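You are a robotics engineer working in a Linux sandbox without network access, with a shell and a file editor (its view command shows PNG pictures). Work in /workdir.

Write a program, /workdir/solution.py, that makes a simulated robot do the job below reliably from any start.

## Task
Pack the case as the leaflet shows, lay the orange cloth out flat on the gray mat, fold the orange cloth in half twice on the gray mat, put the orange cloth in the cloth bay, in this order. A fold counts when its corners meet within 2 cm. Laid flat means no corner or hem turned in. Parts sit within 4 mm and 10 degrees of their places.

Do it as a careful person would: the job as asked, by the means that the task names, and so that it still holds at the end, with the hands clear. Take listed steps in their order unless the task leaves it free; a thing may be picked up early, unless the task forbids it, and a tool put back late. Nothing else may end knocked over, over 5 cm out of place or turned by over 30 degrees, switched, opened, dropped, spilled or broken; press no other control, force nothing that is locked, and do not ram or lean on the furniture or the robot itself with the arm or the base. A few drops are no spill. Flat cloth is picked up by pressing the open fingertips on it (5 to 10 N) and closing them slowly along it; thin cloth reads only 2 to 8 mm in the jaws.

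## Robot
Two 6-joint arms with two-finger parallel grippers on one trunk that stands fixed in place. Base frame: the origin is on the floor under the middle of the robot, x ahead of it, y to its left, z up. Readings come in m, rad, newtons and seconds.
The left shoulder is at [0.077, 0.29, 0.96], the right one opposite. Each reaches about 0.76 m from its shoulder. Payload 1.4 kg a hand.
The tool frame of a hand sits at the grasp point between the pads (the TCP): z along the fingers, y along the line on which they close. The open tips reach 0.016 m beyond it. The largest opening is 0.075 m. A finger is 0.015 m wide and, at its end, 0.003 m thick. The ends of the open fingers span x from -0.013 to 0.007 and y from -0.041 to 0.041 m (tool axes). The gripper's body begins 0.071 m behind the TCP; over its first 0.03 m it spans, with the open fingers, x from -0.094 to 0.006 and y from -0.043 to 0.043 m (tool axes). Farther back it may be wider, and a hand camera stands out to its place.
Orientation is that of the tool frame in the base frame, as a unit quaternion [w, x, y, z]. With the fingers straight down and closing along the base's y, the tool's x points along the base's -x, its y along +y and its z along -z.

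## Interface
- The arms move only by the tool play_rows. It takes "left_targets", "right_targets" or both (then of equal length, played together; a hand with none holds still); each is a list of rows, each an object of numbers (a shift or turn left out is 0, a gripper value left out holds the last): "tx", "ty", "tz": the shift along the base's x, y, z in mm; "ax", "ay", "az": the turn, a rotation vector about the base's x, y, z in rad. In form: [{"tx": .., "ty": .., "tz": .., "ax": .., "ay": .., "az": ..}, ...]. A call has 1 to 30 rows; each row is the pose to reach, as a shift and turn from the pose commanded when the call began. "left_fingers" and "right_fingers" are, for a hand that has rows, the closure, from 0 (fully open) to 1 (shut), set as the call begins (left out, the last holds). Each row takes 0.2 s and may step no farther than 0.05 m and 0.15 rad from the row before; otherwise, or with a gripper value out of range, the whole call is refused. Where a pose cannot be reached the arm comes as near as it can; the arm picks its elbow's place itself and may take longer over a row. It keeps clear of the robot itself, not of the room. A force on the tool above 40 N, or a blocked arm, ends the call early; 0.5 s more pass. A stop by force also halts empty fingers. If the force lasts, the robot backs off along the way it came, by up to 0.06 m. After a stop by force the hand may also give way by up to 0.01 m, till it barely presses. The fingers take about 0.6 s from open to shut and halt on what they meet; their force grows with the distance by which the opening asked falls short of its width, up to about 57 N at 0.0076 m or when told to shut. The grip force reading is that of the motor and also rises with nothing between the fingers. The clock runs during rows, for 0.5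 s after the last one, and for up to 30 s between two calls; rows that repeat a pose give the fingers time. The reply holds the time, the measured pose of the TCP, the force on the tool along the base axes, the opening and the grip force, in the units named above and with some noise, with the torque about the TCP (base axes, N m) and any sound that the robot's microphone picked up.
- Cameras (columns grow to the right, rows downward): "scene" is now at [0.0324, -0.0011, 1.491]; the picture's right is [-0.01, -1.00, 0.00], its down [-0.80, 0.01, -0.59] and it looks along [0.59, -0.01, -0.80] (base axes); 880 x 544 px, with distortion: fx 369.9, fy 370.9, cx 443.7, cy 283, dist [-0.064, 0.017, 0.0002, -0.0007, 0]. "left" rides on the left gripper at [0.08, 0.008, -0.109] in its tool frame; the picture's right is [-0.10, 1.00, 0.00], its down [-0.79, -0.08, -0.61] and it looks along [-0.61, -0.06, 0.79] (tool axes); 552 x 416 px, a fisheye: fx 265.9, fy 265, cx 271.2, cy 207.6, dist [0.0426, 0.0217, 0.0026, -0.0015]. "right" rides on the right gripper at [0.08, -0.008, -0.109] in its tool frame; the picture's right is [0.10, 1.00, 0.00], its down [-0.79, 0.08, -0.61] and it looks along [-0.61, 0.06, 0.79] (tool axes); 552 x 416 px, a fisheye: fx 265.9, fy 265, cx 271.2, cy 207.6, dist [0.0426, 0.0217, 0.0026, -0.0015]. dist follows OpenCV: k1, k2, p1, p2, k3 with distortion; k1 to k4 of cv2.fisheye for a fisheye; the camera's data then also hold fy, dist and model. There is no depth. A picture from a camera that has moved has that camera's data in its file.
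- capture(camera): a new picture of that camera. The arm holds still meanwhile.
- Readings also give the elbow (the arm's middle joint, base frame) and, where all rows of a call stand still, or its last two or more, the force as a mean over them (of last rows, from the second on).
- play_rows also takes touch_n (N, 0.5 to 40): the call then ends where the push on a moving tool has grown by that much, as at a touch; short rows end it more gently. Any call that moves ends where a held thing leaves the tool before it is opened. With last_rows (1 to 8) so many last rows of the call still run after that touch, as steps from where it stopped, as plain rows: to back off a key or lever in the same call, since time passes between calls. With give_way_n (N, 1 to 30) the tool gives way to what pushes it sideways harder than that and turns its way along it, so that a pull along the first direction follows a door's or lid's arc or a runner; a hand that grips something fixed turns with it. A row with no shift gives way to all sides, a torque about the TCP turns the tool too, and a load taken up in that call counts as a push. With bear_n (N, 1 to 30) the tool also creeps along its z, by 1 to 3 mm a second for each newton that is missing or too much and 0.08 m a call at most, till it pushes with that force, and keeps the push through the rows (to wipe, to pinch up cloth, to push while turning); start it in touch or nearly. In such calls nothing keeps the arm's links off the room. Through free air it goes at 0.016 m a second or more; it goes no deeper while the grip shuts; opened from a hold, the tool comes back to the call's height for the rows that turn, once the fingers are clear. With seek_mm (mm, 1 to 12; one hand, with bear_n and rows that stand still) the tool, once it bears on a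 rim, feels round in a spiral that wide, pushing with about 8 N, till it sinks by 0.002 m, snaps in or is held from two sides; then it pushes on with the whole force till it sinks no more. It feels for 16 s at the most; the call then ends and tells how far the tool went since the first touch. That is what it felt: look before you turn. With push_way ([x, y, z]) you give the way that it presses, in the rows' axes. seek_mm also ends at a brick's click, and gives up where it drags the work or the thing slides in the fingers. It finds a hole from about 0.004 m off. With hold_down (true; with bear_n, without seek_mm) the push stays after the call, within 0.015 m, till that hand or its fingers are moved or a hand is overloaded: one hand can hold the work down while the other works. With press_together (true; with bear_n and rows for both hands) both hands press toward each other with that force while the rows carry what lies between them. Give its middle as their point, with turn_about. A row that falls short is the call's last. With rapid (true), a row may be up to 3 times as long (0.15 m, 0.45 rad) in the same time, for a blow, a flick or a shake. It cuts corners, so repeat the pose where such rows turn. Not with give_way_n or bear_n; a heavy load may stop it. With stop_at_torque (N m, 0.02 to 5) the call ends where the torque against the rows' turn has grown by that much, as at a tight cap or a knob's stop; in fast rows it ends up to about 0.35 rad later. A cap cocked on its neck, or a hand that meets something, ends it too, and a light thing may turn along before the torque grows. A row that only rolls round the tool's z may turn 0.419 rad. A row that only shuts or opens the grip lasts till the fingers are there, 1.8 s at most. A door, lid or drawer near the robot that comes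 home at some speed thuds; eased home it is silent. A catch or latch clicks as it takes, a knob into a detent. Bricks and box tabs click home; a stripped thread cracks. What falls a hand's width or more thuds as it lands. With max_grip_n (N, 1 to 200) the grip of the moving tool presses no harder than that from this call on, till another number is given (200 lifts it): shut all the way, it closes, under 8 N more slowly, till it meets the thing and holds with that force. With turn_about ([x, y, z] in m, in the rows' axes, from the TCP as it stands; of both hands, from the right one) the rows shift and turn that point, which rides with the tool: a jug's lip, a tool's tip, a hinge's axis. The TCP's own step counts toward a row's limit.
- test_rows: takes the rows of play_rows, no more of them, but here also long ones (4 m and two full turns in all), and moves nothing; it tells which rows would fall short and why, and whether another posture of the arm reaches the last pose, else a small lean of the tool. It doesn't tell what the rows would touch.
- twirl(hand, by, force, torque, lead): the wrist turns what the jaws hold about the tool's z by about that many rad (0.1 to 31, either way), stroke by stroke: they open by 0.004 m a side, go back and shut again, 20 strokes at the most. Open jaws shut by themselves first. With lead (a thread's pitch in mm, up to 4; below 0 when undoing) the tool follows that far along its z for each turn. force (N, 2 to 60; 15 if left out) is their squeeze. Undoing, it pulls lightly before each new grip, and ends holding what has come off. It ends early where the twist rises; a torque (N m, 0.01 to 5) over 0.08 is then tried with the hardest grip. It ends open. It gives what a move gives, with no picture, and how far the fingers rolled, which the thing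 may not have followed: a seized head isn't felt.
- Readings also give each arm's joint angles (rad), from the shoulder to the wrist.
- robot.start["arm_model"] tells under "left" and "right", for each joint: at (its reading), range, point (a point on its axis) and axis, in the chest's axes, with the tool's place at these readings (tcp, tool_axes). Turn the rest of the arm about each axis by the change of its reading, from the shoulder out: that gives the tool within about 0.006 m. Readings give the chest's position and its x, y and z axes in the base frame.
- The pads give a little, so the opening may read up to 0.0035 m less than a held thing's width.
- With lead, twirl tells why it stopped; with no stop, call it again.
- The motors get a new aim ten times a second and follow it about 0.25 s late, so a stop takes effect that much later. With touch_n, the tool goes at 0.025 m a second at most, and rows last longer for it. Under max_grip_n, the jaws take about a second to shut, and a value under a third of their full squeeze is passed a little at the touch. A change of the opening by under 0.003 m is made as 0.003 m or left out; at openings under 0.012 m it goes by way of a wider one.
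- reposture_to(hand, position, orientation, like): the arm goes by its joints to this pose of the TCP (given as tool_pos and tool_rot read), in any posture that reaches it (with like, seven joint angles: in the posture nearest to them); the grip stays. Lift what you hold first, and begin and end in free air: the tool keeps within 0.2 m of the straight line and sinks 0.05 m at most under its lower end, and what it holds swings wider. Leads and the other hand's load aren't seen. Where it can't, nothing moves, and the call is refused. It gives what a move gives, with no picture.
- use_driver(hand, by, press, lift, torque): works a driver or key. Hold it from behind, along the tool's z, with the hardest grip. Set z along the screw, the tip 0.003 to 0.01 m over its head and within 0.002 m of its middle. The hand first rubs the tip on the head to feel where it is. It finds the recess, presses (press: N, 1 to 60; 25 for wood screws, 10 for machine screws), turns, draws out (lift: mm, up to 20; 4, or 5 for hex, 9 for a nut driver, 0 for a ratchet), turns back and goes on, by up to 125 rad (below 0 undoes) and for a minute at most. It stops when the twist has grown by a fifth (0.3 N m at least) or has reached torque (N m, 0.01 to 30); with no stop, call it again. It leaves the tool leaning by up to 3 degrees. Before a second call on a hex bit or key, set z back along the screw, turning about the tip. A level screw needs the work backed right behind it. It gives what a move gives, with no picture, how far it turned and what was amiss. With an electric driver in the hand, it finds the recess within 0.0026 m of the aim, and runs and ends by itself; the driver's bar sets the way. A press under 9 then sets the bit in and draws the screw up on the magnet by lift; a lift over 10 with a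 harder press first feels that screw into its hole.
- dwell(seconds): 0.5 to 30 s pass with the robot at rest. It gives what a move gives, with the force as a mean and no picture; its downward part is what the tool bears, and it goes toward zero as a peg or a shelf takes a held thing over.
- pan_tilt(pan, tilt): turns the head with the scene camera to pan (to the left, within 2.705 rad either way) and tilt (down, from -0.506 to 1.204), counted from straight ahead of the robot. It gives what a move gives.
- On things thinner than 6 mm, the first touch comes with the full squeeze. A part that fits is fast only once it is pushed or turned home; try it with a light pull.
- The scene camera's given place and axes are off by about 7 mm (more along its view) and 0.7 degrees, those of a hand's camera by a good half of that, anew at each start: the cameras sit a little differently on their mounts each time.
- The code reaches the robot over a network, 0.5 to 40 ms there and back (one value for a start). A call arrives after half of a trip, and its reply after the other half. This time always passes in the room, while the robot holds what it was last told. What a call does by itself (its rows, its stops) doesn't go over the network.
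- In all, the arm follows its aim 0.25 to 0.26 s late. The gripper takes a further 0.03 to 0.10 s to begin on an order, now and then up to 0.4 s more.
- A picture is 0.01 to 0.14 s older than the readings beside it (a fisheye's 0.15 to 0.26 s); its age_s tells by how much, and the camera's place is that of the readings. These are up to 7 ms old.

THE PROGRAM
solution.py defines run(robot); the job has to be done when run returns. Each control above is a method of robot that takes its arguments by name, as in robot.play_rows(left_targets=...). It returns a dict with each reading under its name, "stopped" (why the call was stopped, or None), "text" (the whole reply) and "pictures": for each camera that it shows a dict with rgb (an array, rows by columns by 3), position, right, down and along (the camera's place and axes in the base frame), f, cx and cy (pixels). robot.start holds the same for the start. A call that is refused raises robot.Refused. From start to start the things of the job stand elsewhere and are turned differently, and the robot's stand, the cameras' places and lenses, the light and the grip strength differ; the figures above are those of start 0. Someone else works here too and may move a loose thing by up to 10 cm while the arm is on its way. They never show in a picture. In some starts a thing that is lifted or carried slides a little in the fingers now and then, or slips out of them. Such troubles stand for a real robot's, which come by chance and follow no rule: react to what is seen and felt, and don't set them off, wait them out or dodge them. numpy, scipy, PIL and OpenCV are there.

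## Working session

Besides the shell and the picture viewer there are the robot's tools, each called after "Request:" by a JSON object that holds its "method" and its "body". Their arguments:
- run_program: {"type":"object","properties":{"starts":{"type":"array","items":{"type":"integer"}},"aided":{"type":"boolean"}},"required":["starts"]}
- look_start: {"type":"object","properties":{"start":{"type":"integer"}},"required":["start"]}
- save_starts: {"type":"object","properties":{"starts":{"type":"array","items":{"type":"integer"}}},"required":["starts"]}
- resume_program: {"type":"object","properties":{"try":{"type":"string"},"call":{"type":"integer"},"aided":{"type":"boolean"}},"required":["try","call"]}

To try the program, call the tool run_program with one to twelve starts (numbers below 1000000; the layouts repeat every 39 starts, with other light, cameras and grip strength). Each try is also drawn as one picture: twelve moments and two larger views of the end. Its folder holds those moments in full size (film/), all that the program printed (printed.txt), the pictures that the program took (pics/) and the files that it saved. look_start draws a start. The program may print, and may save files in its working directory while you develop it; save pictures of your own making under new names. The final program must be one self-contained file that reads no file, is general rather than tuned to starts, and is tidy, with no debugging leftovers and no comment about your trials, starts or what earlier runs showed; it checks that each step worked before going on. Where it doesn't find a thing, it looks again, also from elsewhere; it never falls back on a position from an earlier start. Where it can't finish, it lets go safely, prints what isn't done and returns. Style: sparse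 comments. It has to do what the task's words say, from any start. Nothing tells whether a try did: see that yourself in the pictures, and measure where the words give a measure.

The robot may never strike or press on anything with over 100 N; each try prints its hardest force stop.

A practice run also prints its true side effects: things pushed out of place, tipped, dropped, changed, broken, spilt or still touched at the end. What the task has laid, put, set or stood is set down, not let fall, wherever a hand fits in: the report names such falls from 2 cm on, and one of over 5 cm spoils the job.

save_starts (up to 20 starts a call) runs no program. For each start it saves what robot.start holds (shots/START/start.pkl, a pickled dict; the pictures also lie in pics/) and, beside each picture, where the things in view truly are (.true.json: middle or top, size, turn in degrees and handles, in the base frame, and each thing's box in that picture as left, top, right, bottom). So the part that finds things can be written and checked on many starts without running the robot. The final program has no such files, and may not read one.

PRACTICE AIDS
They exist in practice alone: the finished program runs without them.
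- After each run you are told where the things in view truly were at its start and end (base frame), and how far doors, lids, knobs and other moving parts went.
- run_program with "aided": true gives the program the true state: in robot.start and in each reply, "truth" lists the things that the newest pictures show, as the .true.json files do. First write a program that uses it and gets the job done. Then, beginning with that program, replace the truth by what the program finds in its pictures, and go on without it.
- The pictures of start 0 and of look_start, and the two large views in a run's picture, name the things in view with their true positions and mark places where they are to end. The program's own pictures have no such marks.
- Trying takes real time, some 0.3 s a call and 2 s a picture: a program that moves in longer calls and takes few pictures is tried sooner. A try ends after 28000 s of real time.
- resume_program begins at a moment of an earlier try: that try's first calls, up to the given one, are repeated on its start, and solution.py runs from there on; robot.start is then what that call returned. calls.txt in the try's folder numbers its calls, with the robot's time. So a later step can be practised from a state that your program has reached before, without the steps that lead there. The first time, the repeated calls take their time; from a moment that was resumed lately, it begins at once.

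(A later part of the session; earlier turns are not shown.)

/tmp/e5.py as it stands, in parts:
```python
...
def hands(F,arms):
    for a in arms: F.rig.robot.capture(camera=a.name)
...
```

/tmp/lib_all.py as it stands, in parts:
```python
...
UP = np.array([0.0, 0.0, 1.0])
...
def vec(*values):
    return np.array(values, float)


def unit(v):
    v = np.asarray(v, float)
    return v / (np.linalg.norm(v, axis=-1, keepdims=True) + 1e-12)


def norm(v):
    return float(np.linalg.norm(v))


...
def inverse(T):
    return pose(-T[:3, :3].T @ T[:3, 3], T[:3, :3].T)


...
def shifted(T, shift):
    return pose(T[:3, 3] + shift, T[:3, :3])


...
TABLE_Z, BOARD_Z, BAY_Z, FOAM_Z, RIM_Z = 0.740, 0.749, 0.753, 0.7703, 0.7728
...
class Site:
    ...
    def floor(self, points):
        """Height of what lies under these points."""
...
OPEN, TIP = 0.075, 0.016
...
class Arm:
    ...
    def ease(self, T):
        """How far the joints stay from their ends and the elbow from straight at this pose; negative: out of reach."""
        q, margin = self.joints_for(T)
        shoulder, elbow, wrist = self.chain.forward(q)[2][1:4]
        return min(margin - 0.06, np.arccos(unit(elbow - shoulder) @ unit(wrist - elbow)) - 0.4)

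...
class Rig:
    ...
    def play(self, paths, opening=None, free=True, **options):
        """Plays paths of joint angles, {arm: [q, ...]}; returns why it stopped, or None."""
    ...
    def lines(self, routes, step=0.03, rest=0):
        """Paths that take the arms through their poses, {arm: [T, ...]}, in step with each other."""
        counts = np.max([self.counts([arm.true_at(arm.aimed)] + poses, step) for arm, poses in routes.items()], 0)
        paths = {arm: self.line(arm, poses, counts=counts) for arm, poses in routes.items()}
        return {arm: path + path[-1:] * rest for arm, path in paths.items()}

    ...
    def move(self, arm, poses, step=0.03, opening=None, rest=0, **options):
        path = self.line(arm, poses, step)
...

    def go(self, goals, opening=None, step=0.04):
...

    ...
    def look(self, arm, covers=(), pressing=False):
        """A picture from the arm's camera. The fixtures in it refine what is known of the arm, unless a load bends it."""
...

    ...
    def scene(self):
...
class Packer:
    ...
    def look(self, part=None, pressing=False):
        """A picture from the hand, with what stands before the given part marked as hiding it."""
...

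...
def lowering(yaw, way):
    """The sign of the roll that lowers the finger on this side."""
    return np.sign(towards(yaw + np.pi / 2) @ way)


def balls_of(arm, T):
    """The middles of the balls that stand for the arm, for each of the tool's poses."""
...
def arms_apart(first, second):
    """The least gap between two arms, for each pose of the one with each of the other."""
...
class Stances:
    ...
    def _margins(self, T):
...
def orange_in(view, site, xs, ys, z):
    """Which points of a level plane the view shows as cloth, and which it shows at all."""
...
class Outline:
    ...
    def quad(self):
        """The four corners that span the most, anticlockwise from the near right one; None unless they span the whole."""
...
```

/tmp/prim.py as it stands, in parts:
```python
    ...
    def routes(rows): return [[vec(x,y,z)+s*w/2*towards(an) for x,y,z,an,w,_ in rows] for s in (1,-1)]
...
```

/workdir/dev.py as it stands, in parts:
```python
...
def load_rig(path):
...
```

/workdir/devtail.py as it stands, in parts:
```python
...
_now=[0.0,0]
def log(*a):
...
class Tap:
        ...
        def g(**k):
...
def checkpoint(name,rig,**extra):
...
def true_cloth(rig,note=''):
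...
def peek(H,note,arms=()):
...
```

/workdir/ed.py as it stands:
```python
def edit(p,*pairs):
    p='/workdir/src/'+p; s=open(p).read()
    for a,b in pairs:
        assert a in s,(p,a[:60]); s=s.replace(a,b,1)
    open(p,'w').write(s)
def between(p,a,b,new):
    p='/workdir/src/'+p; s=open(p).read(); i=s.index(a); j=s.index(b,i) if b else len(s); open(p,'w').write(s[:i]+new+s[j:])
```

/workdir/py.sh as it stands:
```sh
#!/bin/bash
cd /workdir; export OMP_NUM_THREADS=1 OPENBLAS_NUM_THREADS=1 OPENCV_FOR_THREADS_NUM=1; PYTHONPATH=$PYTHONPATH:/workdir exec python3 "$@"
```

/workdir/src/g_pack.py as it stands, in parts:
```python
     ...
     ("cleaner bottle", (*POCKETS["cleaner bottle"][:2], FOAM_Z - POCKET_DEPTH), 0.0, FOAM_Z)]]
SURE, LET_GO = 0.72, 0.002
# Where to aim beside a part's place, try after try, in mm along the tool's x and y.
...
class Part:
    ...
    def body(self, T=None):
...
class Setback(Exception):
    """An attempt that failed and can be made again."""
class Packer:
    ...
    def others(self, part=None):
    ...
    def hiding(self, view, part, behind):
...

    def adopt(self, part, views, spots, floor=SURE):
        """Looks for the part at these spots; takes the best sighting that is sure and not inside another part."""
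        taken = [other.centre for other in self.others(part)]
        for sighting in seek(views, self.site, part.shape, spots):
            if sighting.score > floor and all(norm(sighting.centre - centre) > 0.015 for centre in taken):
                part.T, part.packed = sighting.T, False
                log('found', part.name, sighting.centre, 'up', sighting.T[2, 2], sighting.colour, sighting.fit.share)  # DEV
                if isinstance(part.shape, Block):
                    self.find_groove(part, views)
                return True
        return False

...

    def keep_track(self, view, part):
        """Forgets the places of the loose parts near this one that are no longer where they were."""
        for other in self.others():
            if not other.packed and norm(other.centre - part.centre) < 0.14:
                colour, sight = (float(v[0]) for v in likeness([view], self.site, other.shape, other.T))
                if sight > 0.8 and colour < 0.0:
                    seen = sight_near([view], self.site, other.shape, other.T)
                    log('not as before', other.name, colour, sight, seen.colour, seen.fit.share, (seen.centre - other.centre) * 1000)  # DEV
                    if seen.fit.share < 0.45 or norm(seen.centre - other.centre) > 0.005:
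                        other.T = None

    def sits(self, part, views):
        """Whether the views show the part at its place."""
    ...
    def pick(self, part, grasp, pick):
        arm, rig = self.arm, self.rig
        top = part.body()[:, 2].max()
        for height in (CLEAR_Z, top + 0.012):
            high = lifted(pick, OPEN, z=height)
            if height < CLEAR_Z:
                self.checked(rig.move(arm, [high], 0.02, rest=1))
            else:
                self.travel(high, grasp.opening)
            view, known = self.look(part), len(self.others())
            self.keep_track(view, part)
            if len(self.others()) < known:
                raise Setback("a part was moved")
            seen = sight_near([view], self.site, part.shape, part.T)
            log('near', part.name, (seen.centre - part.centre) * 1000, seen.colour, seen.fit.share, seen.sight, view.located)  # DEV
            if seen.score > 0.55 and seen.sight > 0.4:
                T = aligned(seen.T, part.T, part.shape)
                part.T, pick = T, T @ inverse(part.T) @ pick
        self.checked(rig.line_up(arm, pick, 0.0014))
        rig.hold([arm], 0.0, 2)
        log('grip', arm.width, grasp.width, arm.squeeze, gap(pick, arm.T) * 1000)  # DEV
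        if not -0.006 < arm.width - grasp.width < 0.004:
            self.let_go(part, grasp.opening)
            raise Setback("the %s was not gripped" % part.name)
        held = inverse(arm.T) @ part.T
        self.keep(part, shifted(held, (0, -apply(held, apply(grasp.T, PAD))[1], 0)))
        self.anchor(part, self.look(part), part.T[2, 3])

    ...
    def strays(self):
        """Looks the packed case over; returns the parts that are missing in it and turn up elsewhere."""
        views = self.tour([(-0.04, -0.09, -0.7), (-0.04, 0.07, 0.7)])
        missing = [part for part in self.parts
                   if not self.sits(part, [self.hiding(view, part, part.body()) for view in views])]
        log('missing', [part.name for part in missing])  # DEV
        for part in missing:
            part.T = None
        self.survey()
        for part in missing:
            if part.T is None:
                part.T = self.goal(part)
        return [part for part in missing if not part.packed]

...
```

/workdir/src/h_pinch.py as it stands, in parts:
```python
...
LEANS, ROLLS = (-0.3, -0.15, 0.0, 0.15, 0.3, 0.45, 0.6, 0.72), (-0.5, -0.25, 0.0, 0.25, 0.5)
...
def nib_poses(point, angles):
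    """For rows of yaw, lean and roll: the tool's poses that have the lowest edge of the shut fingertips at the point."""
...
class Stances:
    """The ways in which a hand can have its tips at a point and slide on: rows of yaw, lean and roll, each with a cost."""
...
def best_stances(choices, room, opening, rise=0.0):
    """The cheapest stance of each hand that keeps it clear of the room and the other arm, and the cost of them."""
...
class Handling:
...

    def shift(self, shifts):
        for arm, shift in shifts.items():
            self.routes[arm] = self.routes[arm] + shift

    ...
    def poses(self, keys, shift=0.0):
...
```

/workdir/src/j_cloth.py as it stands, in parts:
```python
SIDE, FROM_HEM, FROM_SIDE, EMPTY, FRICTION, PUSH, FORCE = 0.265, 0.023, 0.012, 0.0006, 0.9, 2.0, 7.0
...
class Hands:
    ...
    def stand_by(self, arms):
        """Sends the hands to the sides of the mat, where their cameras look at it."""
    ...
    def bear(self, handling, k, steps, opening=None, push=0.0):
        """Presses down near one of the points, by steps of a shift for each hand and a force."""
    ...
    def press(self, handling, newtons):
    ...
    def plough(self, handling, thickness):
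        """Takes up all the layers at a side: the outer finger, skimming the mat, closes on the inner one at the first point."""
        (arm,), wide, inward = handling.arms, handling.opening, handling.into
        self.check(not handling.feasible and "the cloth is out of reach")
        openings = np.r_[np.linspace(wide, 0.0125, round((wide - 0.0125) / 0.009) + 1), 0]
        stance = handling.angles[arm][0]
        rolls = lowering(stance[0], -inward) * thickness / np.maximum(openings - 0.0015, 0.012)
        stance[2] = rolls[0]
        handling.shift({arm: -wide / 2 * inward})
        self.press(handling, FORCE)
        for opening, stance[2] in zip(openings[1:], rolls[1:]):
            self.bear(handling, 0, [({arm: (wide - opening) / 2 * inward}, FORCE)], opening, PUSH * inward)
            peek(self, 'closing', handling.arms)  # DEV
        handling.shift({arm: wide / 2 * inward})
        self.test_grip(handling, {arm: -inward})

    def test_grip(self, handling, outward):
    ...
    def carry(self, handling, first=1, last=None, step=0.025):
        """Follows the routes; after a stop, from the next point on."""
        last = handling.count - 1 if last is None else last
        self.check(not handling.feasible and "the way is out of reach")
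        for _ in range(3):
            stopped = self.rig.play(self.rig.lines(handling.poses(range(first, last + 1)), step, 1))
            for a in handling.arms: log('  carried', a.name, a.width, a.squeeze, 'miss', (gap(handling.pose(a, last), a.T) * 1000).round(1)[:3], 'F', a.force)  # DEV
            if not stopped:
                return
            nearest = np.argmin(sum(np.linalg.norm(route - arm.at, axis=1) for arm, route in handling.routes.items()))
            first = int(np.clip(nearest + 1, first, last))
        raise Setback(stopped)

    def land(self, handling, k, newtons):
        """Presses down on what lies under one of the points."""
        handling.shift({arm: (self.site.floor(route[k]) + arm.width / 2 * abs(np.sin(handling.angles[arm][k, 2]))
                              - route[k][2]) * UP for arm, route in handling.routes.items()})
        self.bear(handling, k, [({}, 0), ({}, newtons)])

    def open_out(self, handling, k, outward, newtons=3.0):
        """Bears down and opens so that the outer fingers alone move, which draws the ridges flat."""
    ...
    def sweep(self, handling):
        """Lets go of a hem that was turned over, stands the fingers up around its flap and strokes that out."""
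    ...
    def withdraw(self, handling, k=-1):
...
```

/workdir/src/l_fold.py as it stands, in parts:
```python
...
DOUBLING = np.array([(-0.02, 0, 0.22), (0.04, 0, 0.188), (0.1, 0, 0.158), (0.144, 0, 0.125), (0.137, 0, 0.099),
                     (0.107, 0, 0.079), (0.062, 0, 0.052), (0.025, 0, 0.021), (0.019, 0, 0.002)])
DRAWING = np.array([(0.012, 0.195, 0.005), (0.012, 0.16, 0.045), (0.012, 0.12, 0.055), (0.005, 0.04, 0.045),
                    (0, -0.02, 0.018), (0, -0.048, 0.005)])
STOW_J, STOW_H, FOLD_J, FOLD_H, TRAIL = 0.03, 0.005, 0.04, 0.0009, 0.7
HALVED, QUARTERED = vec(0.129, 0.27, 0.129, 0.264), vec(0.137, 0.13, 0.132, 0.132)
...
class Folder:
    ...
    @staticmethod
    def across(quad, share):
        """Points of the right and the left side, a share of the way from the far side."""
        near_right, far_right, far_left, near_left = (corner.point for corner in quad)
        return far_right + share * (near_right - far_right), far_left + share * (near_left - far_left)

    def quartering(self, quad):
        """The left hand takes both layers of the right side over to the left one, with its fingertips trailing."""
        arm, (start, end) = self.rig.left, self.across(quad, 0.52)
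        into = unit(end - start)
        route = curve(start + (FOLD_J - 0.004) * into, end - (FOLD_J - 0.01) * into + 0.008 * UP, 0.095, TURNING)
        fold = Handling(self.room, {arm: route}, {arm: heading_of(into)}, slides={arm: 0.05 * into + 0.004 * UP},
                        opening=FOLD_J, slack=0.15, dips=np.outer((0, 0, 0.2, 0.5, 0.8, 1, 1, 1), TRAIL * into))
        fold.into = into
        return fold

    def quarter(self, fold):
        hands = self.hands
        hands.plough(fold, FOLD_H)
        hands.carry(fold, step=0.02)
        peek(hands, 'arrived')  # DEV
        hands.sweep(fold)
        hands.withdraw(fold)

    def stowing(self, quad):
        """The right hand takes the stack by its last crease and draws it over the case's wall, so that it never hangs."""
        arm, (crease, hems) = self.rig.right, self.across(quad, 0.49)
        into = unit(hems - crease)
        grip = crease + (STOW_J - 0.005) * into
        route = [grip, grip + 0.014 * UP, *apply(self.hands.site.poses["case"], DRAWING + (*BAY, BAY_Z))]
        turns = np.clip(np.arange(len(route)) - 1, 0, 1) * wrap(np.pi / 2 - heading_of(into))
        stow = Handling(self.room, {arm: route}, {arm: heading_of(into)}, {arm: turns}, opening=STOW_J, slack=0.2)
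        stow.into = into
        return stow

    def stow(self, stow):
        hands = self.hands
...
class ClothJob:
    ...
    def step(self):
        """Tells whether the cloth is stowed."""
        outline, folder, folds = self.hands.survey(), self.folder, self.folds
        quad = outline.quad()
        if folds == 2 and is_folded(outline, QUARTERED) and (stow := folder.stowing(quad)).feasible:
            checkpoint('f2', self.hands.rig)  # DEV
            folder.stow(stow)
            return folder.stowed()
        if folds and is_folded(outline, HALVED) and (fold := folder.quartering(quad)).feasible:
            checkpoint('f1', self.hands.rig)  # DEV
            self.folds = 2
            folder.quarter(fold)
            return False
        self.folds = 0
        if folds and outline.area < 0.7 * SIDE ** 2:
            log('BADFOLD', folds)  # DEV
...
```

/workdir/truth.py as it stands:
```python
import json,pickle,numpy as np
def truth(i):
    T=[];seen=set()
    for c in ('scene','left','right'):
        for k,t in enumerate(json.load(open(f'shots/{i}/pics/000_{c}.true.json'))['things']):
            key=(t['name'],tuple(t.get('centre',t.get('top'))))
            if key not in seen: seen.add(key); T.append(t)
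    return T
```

```bash
cd /workdir && cat > e_tmp.py <<'EOF'
from ed import *
edit('g_pack.py',
("SURE, LET_GO = 0.72, 0.002","SURE, OUTLINED, LET_GO = 0.72, 0.31, 0.002"),
("    def adopt(self, part, views, spots, floor=SURE):","    def adopt(self, part, views, spots):"),
("            if sighting.score > floor and all(norm(sighting.centre - centre) > 0.015 for centre in taken):",
 "            if (sighting.score > SURE and sighting.fit.share > OUTLINED\n                    and all(norm(sighting.centre - centre) > 0.015 for centre in taken)):"),
('''    def keep_track(self, view, part):
        """Forgets the places of the loose parts near this one that are no longer where they were."""
        for other in self.others():
            if not other.packed and norm(other.centre - part.centre) < 0.14:''',
'''    def keep_track(self, view, point):
        """Forgets the places of the loose parts near this point that are no longer where they were."""
        for other in self.others():
            if not other.packed and norm(other.centre - point) < 0.14:'''),
("        top = part.body()[:, 2].max()\n","        top, found = part.body()[:, 2].max(), False\n"),
("            self.keep_track(view, part)\n","            self.keep_track(view, part.centre)\n"),
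('''                part.T, pick = T, T @ inverse(part.T) @ pick
''','''                part.T, pick = T, T @ inverse(part.T) @ pick
            found = found or seen.sight < 0.4 or (seen.score > 0.5 and seen.fit.share > 0.2)
        if not found:
            part.T = None
            raise Setback("the %s is not where it was seen" % part.name)
'''),
('''        missing = [part for part in self.parts
                   if not self.sits(part, [self.hiding(view, part, part.body()) for view in views])]
''','''        topmost = {tuple(part.place[:2, 3]): part for part in self.parts}.values()
        missing = [part for part in topmost if not self.sits(part, [self.hiding(view, part, part.body()) for view in views])]
'''),
)
EOF
python3 e_tmp.py; for s in 1 5 10 12 13; do echo == $s; awk '/checkpoint f1/{f=1} f' runs/043_start$s/log.txt | head -12 | cut -c1-200;  grep -B2 "checkpoint f1" runs/043_start$s/log.txt | cut -c1-200 | head -2; done
```

```text
== 1
[505 876s] checkpoint f1 call 505
[505 876s] press [('left', [-53, -141], [0.0, 0.0, -0.02], [0.0, 0.0, 0.7])] cost 0.0197
[509 888s]   change 0.0028
[511 891s]   pressed left miss [ 0.3 -0.7 -1.1] F [-1.1  1.1 10.1]
[516 897s]   shut left 0.0036 13.6000
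[517 897s] shut TRUE open 0.4700 top 0.7650 corners [[-119, 110, 4], [-103, -153, 1], [-86, -155, 3], [-111, 109, 2]]
[517 897s] shut MEET [ 8.3 17.2]
[519 902s]   carried left 0.0034 12.2000 miss [-0.5  0.4 -2.2] F [-2.7 -1.8  1. ]
[520 902s] arrived TRUE open 0.2500 top 0.7750 corners [[-119, 111, 4], [-105, 62, 35], [-112, 101, 25], [-114, 111, 3]]
[520 902s] arrived MEET [ 5.1 24.2 24.3 40.9 59.2 59.6]
[524 908s]   carried left 0.0242 0.0000 miss [-1.7 -1.  -1.7] F [ 1.7 -1.3 -1.3]
[528 914s]  TRUE open 0.2600 top 0.7630 corners [[-119, 111, 4], [-123, 96, 8], [-118, 105, 9], [-115, 111, 4]]
[505 876s]  MEET [8.3 9.5]
[505 876s] area 0.496 1(-115,-155 a87 f0.5) x(14,-158 a93 f0.4) x(14,111 a86 f0.6) 0(-118,108 a92 f0.5) [130 270 132 264]
== 5
[500 784s] checkpoint f1 call 500
[500 784s] press [('left', [-98, -133], [0.02, 0.0, -0.02], [0.02, 0.0, 0.7])] cost 0.0197
[504 796s]   change 0.0130
[506 799s]   pressed left miss [-1.1  1.  -2.4] F [ 2.5 -2.1 10. ]
[511 804s]   shut left 0.0087 47.1000
[512 804s] shut TRUE open 0.4700 top 0.7600 corners [[-151, -144, 8], [-150, 112, 4], [-164, 111, 2], [-151, -146, 6]]
[512 804s] shut MEET [ 2.8 14.2]
[514 809s]   carried left 0.0084 45.8000 miss [ 0.  -1.3  0. ] F [-4.5 -1.3  3.6]
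[515 809s] arrived TRUE open 0.2600 top 0.7790 corners [[-156, 108, 33], [-151, 116, 4], [-165, 115, 2], [-140, 104, 30]]
[515 809s] arrived MEET [14.2 16.8 30.5 30.7 33.  39.1]
[519 815s]   carried left 0.0234 0.0000 miss [-1.7 -1.5 -1.6] F [ 3.4 -1.8 -2.1]
[523 822s]  TRUE open 0.2600 top 0.7640 corners [[-161, 124, 7], [-153, 125, 5], [-166, 123, 2], [-154, 123, 9]]
[500 784s]  MEET [ 6.4 14.1]
[500 784s] area 0.495 3(-162,-147 a83 f0.9) x(-28,-151 a89 f0.2) x(-34,120 a84 f0.5) 2(-164,110 a97 f0.7) [133 271 129 258]
== 10
[360 587s] checkpoint f1 call 360
[360 587s] press [('left', [-38, -139], [0.04, 0.0, -0.02], [0.04, 0.0, 0.7])] cost 0.0197
[364 599s]   change 0.0070
[366 602s]   pressed left miss [-0.8 -0.4 -1.7] F [0.5 0.5 9.8]
[371 609s]   shut left 0.0033 11.0000
[372 609s] shut TRUE open 0.4700 top 0.7600 corners [[-112, 109, 1], [-90, -150, 5], [-87, -155, 6], [-102, 106, 2]]
[372 609s] shut MEET [ 5.9 10.5]
[374 614s]   carried left 0.0030 9.7000 miss [ 0.5  0.8 -1.2] F [-2.1 -0.4  2.6]
[375 614s] arrived TRUE open 0.2600 top 0.7720 corners [[-112, 114, 1], [-95, 90, 26], [-104, 95, 32], [-103, 113, 3]]
[375 614s] arrived MEET [ 9.3 11.9 33.5 34.1 37.2 38.6]
[379 620s]   carried left 0.0241 0.0000 miss [-2.8 -1.1 -3.1] F [ 2.9 -1.9 -2. ]
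[383 627s]  TRUE open 0.2600 top 0.7570 corners [[-112, 114, 1], [-111, 90, 2], [-110, 104, 5], [-105, 113, 3]]
[360 587s]  MEET [ 5.9 10.5]
[360 587s] area 0.495 1(-100,-154 a87 f0.5) x(30,-155 a87 f0.3) x(22,115 a86 f0.4) 0(-110,106 a91 f0.3) [131 270 132 261]
== 12
[419 653s] checkpoint f1 call 419
[419 653s] press [('left', [-48, -129], [0.06, 0.0, -0.02], [0.06, 0.0, 0.7])] cost 0.0197
[423 665s]   change 0.0089
[425 668s]   pressed left miss [-0.7  1.3 -1.5] F [-2.1  2.9  9.4]
[430 674s]   shut left 0.0034 16.9000
[431 674s] shut TRUE open 0.4600 top 0.7610 corners [[-125, 112, 1], [-88, -137, 1], [-91, -142, 1], [-114, 110, 2]]
[431 674s] shut MEET [ 5.8 11.2]
[433 679s]   carried left 0.0032 16.7000 miss [-3.1  0.1 -1. ] F [-1.2  0.   1.1]
[434 679s] arrived TRUE open 0.2500 top 0.7720 corners [[-123, 117, 1], [-89, 52, 20], [-115, 62, 23], [-113, 116, 2]]
[434 679s] arrived MEET [10.1 28.  58.  59.8 70.7 75.8]
[438 685s]   carried left 0.0243 0.0000 miss [-1.4  0.5  0.6] F [ 2.7 -1.2 -1.6]
[442 692s]  TRUE open 0.2700 top 0.7580 corners [[-124, 117, 1], [-132, 106, 8], [-135, 108, 8], [-114, 118, 2]]
[419 653s]  MEET [ 3.2 10.1]
[419 653s] area 0.487 1(-109,-145 a92 f0.4) x(20,-145 a92 f0.3) x(5,123 a87 f0.4) 0(-125,111 a87 f0.5) [129 269 131 257]
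== 13
[451 746s] checkpoint f1 call 451
[451 746s] press [('left', [-42, -88], [0.02, 0.0, -0.02], [0.02, 0.0, 0.7])] cost 0.0197
[455 758s]   change 0.0014
[457 761s]   pressed left miss [-0.4  0.1 -1.7] F [ 2.3 -2.2 10. ]
[462 767s]   shut left 0.0028 10.4000
[463 767s] shut TRUE open 0.4600 top 0.7640 corners [[-108, 156, 1], [-95, -103, 1], [-82, -104, 6], [-102, 156, 3]]
[463 767s] shut MEET [ 6.3 14. ]
[465 772s]   carried left 0.0028 10.3000 miss [-0.5  1.9 -2.8] F [-1.8 -1.1  0.8]
[466 772s] arrived TRUE open 0.2500 top 0.7740 corners [[-107, 164, 1], [-101, 119, 33], [-103, 129, 29], [-103, 163, 4]]
[466 772s] arrived MEET [ 5.1 11.  42.2 45.  52.7 55.5]
[470 778s]   carried left 0.0237 0.1000 miss [-2.7 -2.  -1.6] F [ 3.1 -1.  -0.8]
[474 785s]  TRUE open 0.2600 top 0.7600 corners [[-108, 164, 1], [-111, 150, 15], [-110, 149, 8], [-105, 163, 4]]
[451 746s]  MEET [6.4 8.3]
[451 746s] area 0.488 1(-106,-101 a95 f0.6) x(26,-108 a89 f0.3) x(20,163 a87 f0.4) 0(-109,156 a92 f0.3) [133 271 129 257]
```

```bash
cd /workdir && cat > f1.py <<'EOF'
# fold 1 result: LT-LB, RT-RB
import sys,re,glob,ast,numpy as np
A=[]
for run in sys.argv[1:]:
  for d in sorted(glob.glob('runs/%s*'%run)):
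    order=None
    for l in open(d+'/log.txt'):
        m=re.match(r'\[(\d+) \d+s\] (.*?) ?TRUE open (\S+) top \S+ corners (.*)',l)
        if m:
            c=np.array(ast.literal_eval(m[4])); note=m[2].strip(); last=c
            if order is not None and note=='trailed': tr=c
            if order is not None and note=='':
                r=np.r_[c[order[1]]-c[order[0]],c[order[2]]-c[order[3]]]; A.append(r)
                print(d[5:],'LT',r[:3],'RT',r[3:],'B moved since trailed',(c-tr)[order[0],:2],(c-tr)[order[3],:2],'spans T,B',c[order[1],1]-c[order[2],1],c[order[0],1]-c[order[3],1],ms); order=None
        elif 'misses' in l: ms=l.split('misses')[1].strip().replace("'left':",'').replace("'right':",'').replace('.0','')
        elif 'checkpoint flat' in l:
            k=np.argsort(last[:,0]); near=k[:2][np.argsort(last[k[:2],1])]; far=k[2:][np.argsort(last[k[2:],1])]; order=[far[1],near[1],near[0],far[0]]
A=np.array(A); print(np.median(A,0),A.std(0).round(1))
EOF
python3 f1.py 039 040 041 042 043
```

```text
039_start14 LT [15 -5  2] RT [ 1 -3  2] B moved since trailed [-27   1] [-12   1] spans T,B 261 263 { [6, 15],  [1, 11]}
039_start19 LT [6 2 0] RT [10  0  3] B moved since trailed [-14  -2] [-25  -1] spans T,B 259 257 { [-5, -5],  [-14, -4]}
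039_start4 LT [6 0 1] RT [4 6 3] B moved since trailed [-12   0] [-20  -1] spans T,B 256 262 { [-7, 2],  [-13, -2]}
039_start7 LT [ 7 -1  1] RT [ 1 -1  1] B moved since trailed [-21  -1] [-12   1] spans T,B 259 259 { [-15, 5],  [-12, 4]}
043_start1 LT [ 8 -1 -2] RT [ 9 -3  1] B moved since trailed [-19   0] [-18  -1] spans T,B 266 264 { [-12, 7],  [-11, 4]}
043_start10 LT [10 -3  1] RT [ 5 -3 -1] B moved since trailed [-19  -1] [-16   0] spans T,B 260 260 { [-12, 3],  [-6, 0]}
043_start12 LT [10 -1  1] RT [ 3 -1  0] B moved since trailed [-25  -1] [-13   1] spans T,B 257 257 { [-13, 5],  [-9, 5]}
043_start13 LT [ 6 -1  2] RT [8 2 1] B moved since trailed [-20  -3] [-18   3] spans T,B 256 259 { [-4, 4],  [-4, -3]}
043_start2 LT [ 4 -3  3] RT [ 6 -6  0] B moved since trailed [-20  -2] [-13   0] spans T,B 264 261 { [-10, 8],  [-8, 3]}
043_start5 LT [14  0  2] RT [5 0 4] B moved since trailed [-20  -2] [-16   1] spans T,B 258 258 { [-9, 7],  [-9, 5]}
[ 7.5 -1.   1.   5.  -1.   1. ] [3.4 1.8 1.3 3.  3.1 1.5]
```

```bash
cd /workdir && for s in 1 5 10 12 13; do echo == $s; awk '/checkpoint flat/{f=1} f' runs/043_start$s/log.txt | grep -E "TRUE|carried|shut (l|r)" | head -14 | grep -v "carried" | cut -c1-150 | head -6 | tail -3; done
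```

```text
== 1
[496 862s] trailed TRUE open 0.6000 top 0.8530 corners [[-100, 110, 4], [-97, -153, 2], [49, -159, 92], [43, 102, 94]]
[498 866s] arrived TRUE open 0.4700 top 0.7620 corners [[-107, 111, 4], [-97, -155, 2], [-74, -155, 1], [-92, 110, 2]]
[505 876s]  TRUE open 0.5100 top 0.7530 corners [[-119, 110, 4], [-115, -154, 1], [-106, -157, 2], [-111, 109, 2]]
== 5
[491 766s] trailed TRUE open 0.6000 top 0.8610 corners [[0, -149, 97], [-2, 107, 95], [-144, 113, 3], [-145, -148, 8]]
[493 770s] arrived TRUE open 0.4900 top 0.7620 corners [[-132, -148, 2], [-133, 114, 1], [-153, 112, 3], [-146, -147, 1]]
[500 784s]  TRUE open 0.5000 top 0.7570 corners [[-156, -147, 5], [-150, 111, 4], [-164, 111, 2], [-161, -147, 1]]
== 10
[351 574s] trailed TRUE open 0.6100 top 0.8560 corners [[-93, 109, 1], [-85, -152, 10], [55, -155, 94], [54, 104, 96]]
[353 578s] arrived TRUE open 0.4800 top 0.7620 corners [[-98, 110, 1], [-86, -153, 4], [-73, -155, 1], [-82, 108, 2]]
[360 587s]  TRUE open 0.5000 top 0.7590 corners [[-112, 108, 1], [-101, -152, 3], [-96, -155, 2], [-102, 105, 2]]
== 12
[410 639s] trailed TRUE open 0.6000 top 0.8560 corners [[-100, 112, 2], [-97, -147, 1], [47, -151, 96], [40, 101, 99]]
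[412 643s] arrived TRUE open 0.4700 top 0.7590 corners [[-114, 112, 2], [-96, -147, 1], [-85, -147, 1], [-95, 110, 2]]
[419 653s]  TRUE open 0.4800 top 0.7540 corners [[-125, 111, 1], [-110, -146, 1], [-107, -147, 1], [-115, 110, 2]]
== 13
[442 729s] trailed TRUE open 0.5800 top 0.8560 corners [[-89, 159, 1], [-89, -106, 1], [51, -101, 91], [47, 158, 90]]
[444 732s] arrived TRUE open 0.4800 top 0.7610 corners [[-99, 158, 1], [-93, -105, 1], [-77, -103, 2], [-84, 158, 2]]
[451 746s]  TRUE open 0.5000 top 0.7600 corners [[-109, 156, 1], [-107, -103, 1], [-99, -101, 2], [-103, 155, 3]]
```

```bash
cd /workdir && for s in 1 5 10 12 13; do echo == $s; awk '/checkpoint f2/{f=1} f' runs/043_start$s/log.txt | grep -E "TRUE|carried|shut (l|r)|in bay" | cut -c1-150 ; grep -B3 "checkpoint f2" runs/043_start$s/log.txt | grep TRUE | cut -c1-150; done; python3 rel.py 037 038 039 040 041 042 | cut -c1-330
```

```text
== 1
[538 936s]   shut right 0.0024 57.4000
[539 936s] shut TRUE open 0.2500 top 0.7700 corners [[-119, 125, 4], [-122, 95, 9], [-118, 110, 8], [-116, 123, 4]]
[542 944s]   carried right 0.0024 57.6000 miss [2.3 1.8 5.1] F [-1.4  1.1  0.7]
[543 944s] arrived TRUE open 0.2400 top 0.7860 corners [[-11, -254, 16], [-13, -281, 18], [-10, -268, 18], [-9, -256, 17]]
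[551 960s] bay TRUE open 0.2700 top 0.7690 corners [[-11, -252, 16], [-13, -278, 17], [-10, -265, 17], [-8, -253, 17]]
[551 960s] in bay 0.2686 [-0.0778 -0.0711] [0.0673 0.0741] [0.1274 0.1395 0.1283 0.1435]
[528 914s]  TRUE open 0.2600 top 0.7630 corners [[-119, 111, 4], [-123, 96, 8], [-118, 105, 9], [-115, 111, 4]]
== 5
[533 844s]   shut right 0.0018 9.9000
[534 844s] shut TRUE open 0.2600 top 0.7660 corners [[-161, 136, 6], [-153, 139, 4], [-167, 137, 2], [-159, 121, 7]]
[537 852s]   carried right 0.0018 9.4000 miss [2.2 1.  5.4] F [-8.6  0.   1.1]
[538 852s] arrived TRUE open 0.2600 top 0.7780 corners [[-5, -244, 19], [2, -243, 19], [-11, -250, 15], [-4, -265, 18]]
[546 869s] bay TRUE open 0.2600 top 0.7770 corners [[-3, -237, 19], [4, -235, 19], [-9, -242, 15], [-4, -261, 18]]
[546 869s] in bay 0.2641 [-0.077  -0.0552] [0.064  0.0868] [0.1189 0.1308 0.1372 0.1379]
[523 822s]  TRUE open 0.2600 top 0.7640 corners [[-161, 124, 7], [-153, 125, 5], [-166, 123, 2], [-154, 123, 9]]
== 10
[393 649s]   shut right 0.0078 30.4000
[394 649s] shut TRUE open 0.2700 top 0.7590 corners [[-115, 120, 1], [-112, 90, 3], [-111, 105, 5], [-108, 119, 3]]
[397 657s]   carried right 0.0078 31.3000 miss [-0.4  1.2  0.4] F [-4.5  0.3  0.8]
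[398 657s] arrived TRUE open 0.2700 top 0.7750 corners [[-3, -232, 14], [-5, -267, 16], [-2, -251, 18], [1, -233, 16]]
[406 673s] bay TRUE open 0.2800 top 0.7700 corners [[-3, -232, 14], [-6, -268, 15], [-3, -251, 17], [1, -233, 16]]
[406 673s] in bay 0.2693 [-0.0734 -0.0597] [0.0631 0.0897] [0.127  0.1421 0.1313 0.1452]
[383 627s]  TRUE open 0.2600 top 0.7570 corners [[-112, 114, 1], [-111, 90, 2], [-110, 104, 5], [-105, 113, 3]]
== 12
[452 713s]   shut right 0.0038 10.8000
[453 713s] shut TRUE open 0.2600 top 0.7600 corners [[-129, 119, 1], [-132, 100, 10], [-136, 103, 10], [-119, 121, 2]]
[456 721s]   carried right 0.0038 10.4000 miss [1.2 1.1 2.7] F [-5.3  0.3  0.8]
[457 721s] arrived TRUE open 0.2600 top 0.7750 corners [[2, -242, 14], [-5, -263, 22], [-9, -260, 21], [9, -241, 15]]
[465 738s] bay TRUE open 0.2700 top 0.7680 corners [[1, -242, 14], [-5, -260, 21], [-9, -258, 20], [10, -240, 15]]
[465 738s] in bay 0.2630 [-0.0741 -0.0595] [0.0671 0.0817] [0.127  0.1337 0.1291 0.1423]
[442 692s]  TRUE open 0.2700 top 0.7580 corners [[-124, 117, 1], [-132, 106, 8], [-135, 108, 8], [-114, 118, 2]]
== 13
[484 806s]   shut right 0.0028 12.7000
[485 806s] shut TRUE open 0.2500 top 0.7790 corners [[-110, 169, 1], [-115, 132, 9], [-112, 148, 9], [-107, 167, 6]]
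[488 814s]   carried right 0.0028 13.1000 miss [0.5 0.9 4.7] F [-4.3 -0.2  1.5]
[489 814s] arrived TRUE open 0.2400 top 0.8040 corners [[-8, -246, 14], [-11, -280, 25], [-8, -267, 24], [-7, -248, 19]]
[497 831s] bay TRUE open 0.2700 top 0.7730 corners [[-9, -244, 14], [-12, -274, 23], [-9, -263, 23], [-8, -245, 18]]
[497 831s] in bay 0.2684 [-0.0774 -0.0644] [0.0606 0.0837] [0.1234 0.1454 0.1348 0.1472]
[474 785s]  TRUE open 0.2600 top 0.7600 corners [[-108, 164, 1], [-111, 150, 15], [-110, 149, 8], [-105, 163, 4]]
037_start14  {3.3@24} | arr 13,1,3 14,4,19 20,-18,35 [44] | swe 12,1,3 8,3,6 5,-5,4 [12] | - 12,1,3 8,3,6 5,-5,4 [12] L145 127 134 130 BAD BAD
037_start19  {2.5@12} | arr 11,1,0 17,-30,41 43,-54,28 [74] | swe 10,0,0 -2,6,5 -2,-10,1 [16] | - 10,0,0 -2,6,5 -2,-10,1 [16] L137 121 131 138 | shu 7,0,2 -4,6,4 0,-13,2 [19] | lif 7,-2,1 -5,1,4 2,-18,1 [20] | lif 6,-3,2 -5,2,3 -2,-17,1 [19] | arr 4,-7,2 -7,-7,2 -2,-27,1 [27] | ope 5,-4,1 -6,-3,1 -4,-24,0 [24] | bay 5,-4,1 -6,-3
037_start7  {6.6@48} | arr 9,0,2 15,3,2 -24,-135,0 [143] | swe 9,-1,2 11,1,3 -23,-136,0 [141] | - 9,-1,2 11,1,3 -23,-136,0 [141] L173 129 132 138 BAD BAD
037_start8  {2.2@22} | arr 3,2,1 17,6,5 28,-6,29 [40] | swe 1,1,2 10,3,4 14,-4,7 [16] | - 1,1,2 10,3,4 14,-4,7 [16] L137 133 132 129 | shu 0,1,3 9,4,4 13,-2,6 [14] | lif 0,1,3 11,1,4 17,-8,6 [19] | lif 0,1,4 11,4,4 18,-2,11 [21] | arr 1,-1,2 5,1,-3 15,-9,-3 [17] | ope 0,-1,2 8,1,-2 18,-9,-1 [20] | bay 0,-1,2 8,2,-2 18,-9,-1 [20]
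038_start14  {2.2@57} | arr 6,2,1 60,12,2 43,-5,44 [61] | swe 6,2,1 62,11,4 12,1,2 [63] | - 6,2,1 62,11,4 12,1,2 [63] L127 125 133 126 | clo 7,0,2 61,8,6 13,-11,4 [61] | clo 7,0,2 62,7,6 13,-13,5 [62] | clo 6,1,2 64,5,6 18,-17,8 [64] | clo 6,1,2 64,4,6 19,-18,8 [64] | shu 6,1,2 63,5,6 18,-16,7 [63] | arr 8,-1,1 62,-15,6 17,-26,7
038_start19  {2.0@49} | arr 6,6,1 -9,-6,-1 8,-4,6 [19] | swe 6,6,1 -10,-7,0 3,-7,6 [20] | - 6,6,1 -10,-7,0 3,-7,6 [20] L134 120 143 123 | clo 6,6,1 -11,-7,0 3,-9,6 [21] | clo 5,6,1 -11,-8,1 3,-13,6 [21] | clo 4,3,1 -10,-15,0 4,-20,4 [23] | clo 4,3,1 -10,-16,-1 5,-20,4 [23] | shu 4,3,1 -10,-16,-1 4,-20,4 [23] | arr 3,1,1 -7,-16,-
038_start7  {2.1@8} | arr 10,7,1 -15,-12,0 8,-7,6 [31] | swe 10,7,1 -15,-13,0 9,-12,3 [32] | - 10,7,1 -15,-13,0 9,-12,3 [32] L132 125 148 114 BAD BAD
039_start14  {2.4@57} L110 270 130 263 {2.4@58} L116 267 116 263 {5.9@45} L118 258 118 255 {2.2@58} | up 14,-6,6 -11,-103,-88 40,-68,-89 [137] L121 253 111 257 {2.6@12} | up 113,-66,21 5,-156,125 56,-140,85 [199] L122 259 112 246 {2.0@58} | up 96,-12,-90 -17,-153,-98 37,-109,-102 [182]
039_start19  {2.5@50} | up 5,2,0 11,-163,93 1,-165,86 [189] L121 270 125 245 {3.4@15} L123 269 120 241 {2.8@49} | up 1,-1,1 24,-181,79 15,-186,71 [199] L122 249 121 253 {7.3@34} L124 234 119 252 {3.1@8} | up -33,56,-1 -36,-100,99 -46,-103,97 [187] L121 238 119 244 {2.8@10} | up -16,19,54 -34,-129,-67 -42,-127,-67 [192]
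039_start4  {3.1@20} | up 4,-1,1 16,-158,111 32,-173,84 [194] L106 266 126 247 {2.7@13}
039_start7  {7.4@33} L120 269 132 263 {8.2@52} | up 1,-2,5 -9,-174,-94 -18,-171,-94 [198] L120 266 115 265 {2.6@5}
```

```bash
cd /workdir && cat > e_tmp.py <<'EOF'
from ed import *
edit('h_pinch.py',
('''    def shift(self, shifts):
''','''    def assist(self, room, arm, point):
        """Adds the other hand, to bear on a point while this one takes hold, if there is room for it."""
        grid = np.array(list(itertools.product(np.linspace(-2.1, 2.1, 15), LEANS, (0.0,))))
        choices = [Stances(own, self.routes[own][0], self.angles[own][:1], np.zeros(1)) for own in self.arms]
        picks = best_stances([*choices, Stances(arm, point, grid, np.sum((grid / (2, 0.6, 1)) ** 2, 1))], room, self.opening, 0.03)[0]
        if picks:
            self.arms, self.routes[arm], self.angles[arm] = [*self.arms, arm], point[None], picks[-1][None]

    def only(self, arm):
        own = copy.copy(self)
        own.arms = [arm]
        return own

    def shift(self, shifts):
'''))
edit('j_cloth.py',
('''        """Takes up all the layers at a side: the outer finger, skimming the mat, closes on the inner one at the first point."""
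        (arm,), wide, inward = handling.arms, handling.opening, handling.into
''','''        """Takes up all the layers at a side: the outer finger, skimming the mat, closes on the inner one at the first point."""
        (arm, *helpers), wide, inward = handling.arms, handling.opening, handling.into
'''),
('''        self.press(handling, FORCE)
        for opening''','''        self.press(handling, FORCE)
        own = handling.only(arm)
        for opening'''),
("            self.bear(handling, 0, [({arm: (wide - opening) / 2 * inward}, FORCE)], opening, PUSH * inward)\n            peek(self, 'closing', handling.arms)  # DEV\n",
 "            self.bear(own, 0, [({arm: (wide - opening) / 2 * inward}, FORCE)], opening, PUSH * inward)\n            peek(self, 'closing', handling.arms)  # DEV\n"),
('''        self.test_grip(handling, {arm: -inward})
''','''        for helper in helpers:
            peek(self, 'held', handling.arms)  # DEV
            self.withdraw(handling.only(helper))
        handling.arms = [arm]
        self.test_grip(handling, {arm: -inward})
'''),
("            nearest = np.argmin(sum(np.linalg.norm(route - arm.at, axis=1) for arm, route in handling.routes.items()))",
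 "            nearest = np.argmin(sum(np.linalg.norm(handling.routes[arm] - arm.at, axis=1) for arm in handling.arms))"),
('''        handling.shift({arm: (self.site.floor(route[k]) + arm.width / 2 * abs(np.sin(handling.angles[arm][k, 2]))
                              - route[k][2]) * UP for arm, route in handling.routes.items()})
''','''        for arm in handling.arms:
            point, roll = handling.routes[arm][k], handling.angles[arm][k, 2]
            handling.shift({arm: (self.site.floor(point) + arm.width / 2 * abs(np.sin(roll)) - point[2]) * UP})
'''))
edit('l_fold.py',
("(0.025, 0, 0.021), (0.019, 0, 0.002)])","(0.022, 0, 0.021), (0.016, 0, 0.002)])"),
('''    def across(quad, share):
        """Points of the right and the left side, a share of the way from the far side."""
        near_right, far_right, far_left, near_left = (corner.point for corner in quad)
        return far_right + share * (near_right - far_right), far_left + share * (near_left - far_left)
''','''    def across(quad, right, left):
        """Points of the right and the left side, this far from their near corners."""
        near_right, far_right, far_left, near_left = (corner.point for corner in quad)
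        return near_right + right * unit(far_right - near_right), near_left + left * unit(far_left - near_left)
'''),
("self.across(quad, 0.52)","self.across(quad, 0.061, 0.063)"),
("end - (FOLD_J - 0.01) * into + 0.008 * UP","end - (FOLD_J - OVER) * into + 0.008 * UP"),
("STOW_J, STOW_H, FOLD_J, FOLD_H, TRAIL = 0.03, 0.005, 0.04, 0.0009, 0.7","STOW_J, STOW_H, FOLD_J, FOLD_H, TRAIL, OVER = 0.03, 0.005, 0.04, 0.0009, 0.7, 0.022"),
('''        fold.into = into
        return fold
''','''        fold.into, fold.corner = into, quad[0].point + 0.025 * quad[0].inward
        return fold
'''),
('''        hands.carry(fold, step=0.02)
        peek(hands, 'arrived')  # DEV
        hands.sweep(fold)
''','''        hands.carry(fold, 1, 4, 0.02)
        steps = np.arange(-0.012, 0.012, 0.001)
        if orange_in(self.rig.scene(), hands.site, fold.corner[0] + steps, fold.corner[1] + steps, TABLE_Z)[0].mean() > 0.5:
            self.rig.play(self.rig.lines(fold.poses([3, 2, 1, 0]), 0.02))
            hands.open_out(fold, 0, {self.rig.left: -fold.into})
            hands.withdraw(fold, 0)
            raise Setback("the lower layer stayed behind")
        true_cloth(self.rig, 'top')  # DEV
        hands.carry(fold, 5, step=0.02)
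        peek(hands, 'arrived')  # DEV
        hands.sweep(fold)
'''),
("self.across(quad, 0.49)","self.across(quad, 0.066, 0.05)"),
("        into = unit(hems - crease)\n","        into = unit(quad[3].point + quad[2].point - quad[1].point - quad[0].point)\n"),
('''        stow.into = into
''','''        stow.into = into
        if stow.feasible:
            stow.assist(self.room, self.rig.left, hems - 0.032 * into)
'''),
("            checkpoint('f2', self.hands.rig)  # DEV\n","            checkpoint('f2', self.hands.rig)  # DEV\n            inspect(self.hands, quad)  # DEV\n"),
)
EOF
python3 e_tmp.py; cat >> devtail.py <<'EOF'
INSPECT=False
def inspect(H,quad):
    if not INSPECT: return
    rig=H.rig; arm=rig.left; c=quad[3].point
    for yaw,lean,off in ((0,0,(0.02,-0.02)),(-1.2,0,(0.02,-0.03)),(-0.7,-0.3,(0.01,-0.02))):
        T=nib_poses(c+(*off,0.035),vec(yaw,lean,0))[0]
        if arm.ease(T)<0: log('inspect out of reach',yaw); continue
        rig.go({arm:shifted(T,0.05*UP)},OPEN); rig.move(arm,[T],rest=1); rig.look(arm); log('INSPECT',_now[1],yaw); rig.move(arm,[shifted(T,0.05*UP)])
    H.stand_by([arm])
EOF
cat /tmp/t4.py | head -40; cat dev.py | head -50
```

```text
from dev import *
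from types import SimpleNamespace as NS
def quad_of(pts):
    pts=np.array(pts); m=pts.mean(0)
    return [NS(point=p,inward=unit(unit(pts[k-1]-p)+unit(pts[(k+1)%4]-p))) for k,p in enumerate(pts)]
mats=[(0.345,-0.01),(0.345,0.04),(0.345,0.14),(0.345,0.19),(0.395,0.09),(0.395,0.14),(0.395,0.19),(0.445,0.09),(0.445,0.14)]
for s in (7,):
  for mx,my in mats:
    rig,views,d=load_rig('runs/032_start%d/cp_smooth.pkl'%s); M=rig.site.poses['mat']; sh=vec(mx,my,0)-M[:3,3]*(1,1,0)
    for k in rig.site.poses: rig.site.poses[k]=shifted(rig.site.poses[k],sh)
    P=Packer(rig); bodies=[p.body(P.goal(p))[::3] for p in P.parts]
    H=Hands(rig,bodies); S=Spreader(H); F=Folder(H); out=[]
    mid=(S.bounds[0]+S.bounds[1])/2
    q=mid+SQUARE; t=time.time(); h=F.halving(quad_of(q))
    x=h.routes[rig.left][-1][0]-0.021-0.015; y=(h.routes[rig.left][-1][1]+h.routes[rig.right][-1][1])/2
    out='%.3f %.2f h %.1f x %.3f y %.3f'%(mx,my,h.cost,x,y)
    for dy in (-0.015,0.015):
        q[:,0]=[x,x+SIDE/2,x+SIDE/2,x]; q[:,1]=y+dy+SQUARE[:,1]
        f=F.quartering(quad_of(q)); a=f.arms[0]
        q[:2,1]=y+dy
        st=F.stowing(quad_of(q))
        out+=' | q %.1f %s s %.1f %s'%(f.cost,f.angles[a][0].round(2)[:2] if f.feasible else '',st.cost,st.angles[rig.right][0].round(2)[:2] if st.feasible else '')
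    print(out)
import sys,glob,pickle,time,os
src=''.join(open(f).read() for f in sorted(glob.glob('/workdir/src/[a-y]_*.py')))
open('/tmp/lib_all.py','w').write(src)
exec(compile(src,'/tmp/lib_all.py','exec'))
np.set_printoptions(precision=4,suppress=True,linewidth=200)
from truth import truth
def unpack_views(ds):
    out=[]
    for d in ds:
        v=View.__new__(View); v.__dict__.update(d); v._tones={}; v.shades=None; out.append(v)
    return out
def load_cp(path):
    n,d=pickle.load(open(path,'rb'))
    site=Site.__new__(Site); site.__dict__.update(d['site'])
    return site,unpack_views(d['extra'].get('views',[])),d
def tile(ims,cols,out):
    h=max(i.shape[0] for i in ims); w=max(i.shape[1] for i in ims)
    ims=[cv2.copyMakeBorder(i,0,h-i.shape[0],0,w-i.shape[1],0) for i in ims]
    while len(ims)%cols: ims.append(ims[0]*0)
    cv2.imwrite(out,np.vstack([np.hstack(ims[i:i+cols]) for i in range(0,len(ims),cols)])[...,::-1])
TRUE_NAMES={'head cleaner bottle':'cleaner bottle'}
def true_parts(s,site,T=None):
    T=T or truth(s%39); C=site.poses['case']; off=-vec(*[t for t in truth(s%39) if t['name']=='tape care case'][0]['centre'][:2],0)
    out={}
    for t in T:
        n=TRUE_NAMES.get(t['name'],t['name'])
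        if n=='leader roll': n='red leader roll' if 'red leader roll' not in out else 'green leader roll'
        if n in SHAPES and n not in out: out[n]=(apply(C,t['centre']+off),np.radians(t['yaw'])+rotvec(C[:3,:3])[2],t['tilt'])
    return out
STARTS=(0,1,4,7,8,11,14,19,25,32,33,35)
def log(*a):
    if os.environ.get('L'): print(*a)
class FakeRobot:
    Refused=RuntimeError
    def __init__(s,start): s.start=start
def load_rig(path):
    site,views,d=load_cp(path); rig=Rig(FakeRobot(d['start'])); rig.site=site; rig.scene_fix=d['fix']
    for k,a in rig.arms.items(): a.__dict__.update(d['arms'][k])
    return rig,views,d
PICS=0
def true_cloth(*a): pass
HOOK=None
def peek(*a): pass
```

```bash
cd /workdir && sed -i "s/st.angles\[rig.right\]\[0\].round(2)\[:2\] if st.feasible else '')/[st.angles[a][0].round(2).tolist()[:2] for a in st.arms] if st.feasible else '')/" /tmp/t4.py && ./py.sh /tmp/t4.py 2>&1 | cut -c1-260
```

```text
0.345 -0.01 h 0.2 x 0.285 y 0.035 | q 0.0 [-0.01  0.  ] s 0.0 [[0.0, 0.0]] | q 0.0 [-0.01  0.  ] s 0.0 [[0.0, 0.0]]
0.345 0.04 h 0.2 x 0.285 y 0.070 | q 0.0 [-0.01  0.  ] s 0.0 [[0.0, 0.0]] | q 0.0 [-0.01  0.  ] s 0.1 [[0.0, 0.15]]
0.345 0.14 h 0.2 x 0.285 y 0.090 | q 0.0 [-0.01  0.  ] s 0.1 [[0.0, 0.15]] | q 0.0 [-0.01  0.  ] s 0.2 [[0.0, 0.3]]
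0.345 0.19 h 0.2 x 0.285 y 0.140 | q 0.0 [-0.01  0.  ] s 0.3 [[0.0, 0.3]] | q 0.0 [-0.01  0.  ] s 0.6 [[0.0, 0.6]]
0.395 0.09 h 0.2 x 0.285 y 0.070 | q 0.0 [-0.01  0.  ] s 0.0 [[0.0, 0.0]] | q 0.0 [-0.01  0.  ] s 0.1 [[0.0, 0.15]]
0.395 0.14 h 0.2 x 0.285 y 0.090 | q 0.0 [-0.01  0.  ] s 0.1 [[0.0, 0.15]] | q 0.0 [-0.01  0.  ] s 0.2 [[0.0, 0.3]]
0.395 0.19 h 0.2 x 0.285 y 0.140 | q 0.0 [-0.01  0.  ] s 0.3 [[0.0, 0.3]] | q 0.0 [-0.01  0.  ] s 0.6 [[0.0, 0.6]]
0.445 0.09 h 0.2 x 0.290 y 0.070 | q 0.0 [-0.01  0.  ] s 0.1 [[0.0, 0.0]] | q 0.0 [-0.01  0.  ] s 0.1 [[0.0, 0.15]]
0.445 0.14 h 0.2 x 0.290 y 0.090 | q 0.0 [-0.01  0.  ] s 0.1 [[0.0, 0.15]] | q 0.0 [-0.01  0.  ] s 0.2 [[0.0, 0.3]]
```

```bash
cd /workdir && cat > /tmp/t5.py <<'EOF'
from dev import *
rig,views,d=load_rig('runs/032_start7/cp_smooth.pkl')
L,R=rig.left,rig.right
for y,rl in ((0.035,0),(0.07,0),(0.1,0.15),(0.15,0.45)):
  for ryaw in (0,):
    x=0.285
    for J,roll in ((0.01,0.17),(0.025,0.42)):
        TR=nib_poses(vec(x+0.066,y+J,TABLE_Z),vec(ryaw,rl,roll*lowering(0,vec(0,-1,0))))
        grid=np.array(list(itertools.product(np.linspace(-2.4,2.4,17),LEANS,(-0.75,-0.5,-0.25,0,0.25,0.5,0.75))))
        S=Stances.__new__(Stances); S.arm=L
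        T=nib_poses(vec(x+0.04,y+0.131-0.028,TABLE_Z),grid); m=S._margins(T); ok=m>0.07
        ap=arms_apart(balls_of(L,T[ok]),balls_of(R,TR))[:,0]; g=grid[ok]
        k=np.argsort(-ap)[:3]
        c=np.sum((g/(2,0.6,0.6))**2,1)+100*(ap<0.025); j=np.argmin(c)
        print(y,J,[(g[i].round(2).tolist(),round(float(ap[i]),3)) for i in k],'cheap',g[j],ap[j].round(3))
EOF
./py.sh /tmp/t5.py
```

```text
0.035 0.01 [([0.9, -0.3, 0.75], 0.078), ([0.9, -0.15, 0.75], 0.077), ([0.6, -0.3, 0.75], 0.077)] cheap [0.3  0.   0.25] 0.027
0.035 0.025 [([1.2, -0.3, 0.75], 0.069), ([0.9, -0.3, 0.75], 0.069), ([0.9, -0.15, 0.75], 0.068)] cheap [ 0.6  -0.15  0.  ] 0.026
0.07 0.01 [([0.9, -0.3, 0.75], 0.078), ([0.9, -0.15, 0.75], 0.077), ([0.6, -0.3, 0.75], 0.077)] cheap [0.3  0.   0.25] 0.027
0.07 0.025 [([1.2, -0.3, 0.75], 0.069), ([0.9, -0.3, 0.75], 0.069), ([0.9, -0.15, 0.75], 0.068)] cheap [ 0.6  -0.15  0.  ] 0.026
0.1 0.01 [([0.9, -0.3, 0.75], 0.077), ([0.6, -0.3, 0.75], 0.076), ([0.9, -0.15, 0.75], 0.076)] cheap [ 0.3  -0.15  0.25] 0.028
0.1 0.025 [([0.9, -0.3, 0.75], 0.068), ([1.2, -0.3, 0.75], 0.068), ([2.4, -0.3, -0.75], 0.067)] cheap [ 0.6  -0.15  0.  ] 0.028
0.15 0.01 [([0.9, -0.3, 0.75], 0.076), ([2.4, -0.3, -0.75], 0.075), ([0.6, -0.3, 0.75], 0.075)] cheap [ 0.3  -0.15  0.25] 0.029
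0.15 0.025 [([0.9, -0.3, 0.75], 0.066), ([1.2, -0.3, 0.75], 0.066), ([2.4, -0.3, -0.75], 0.065)] cheap [ 0.6  -0.15  0.  ] 0.03
```

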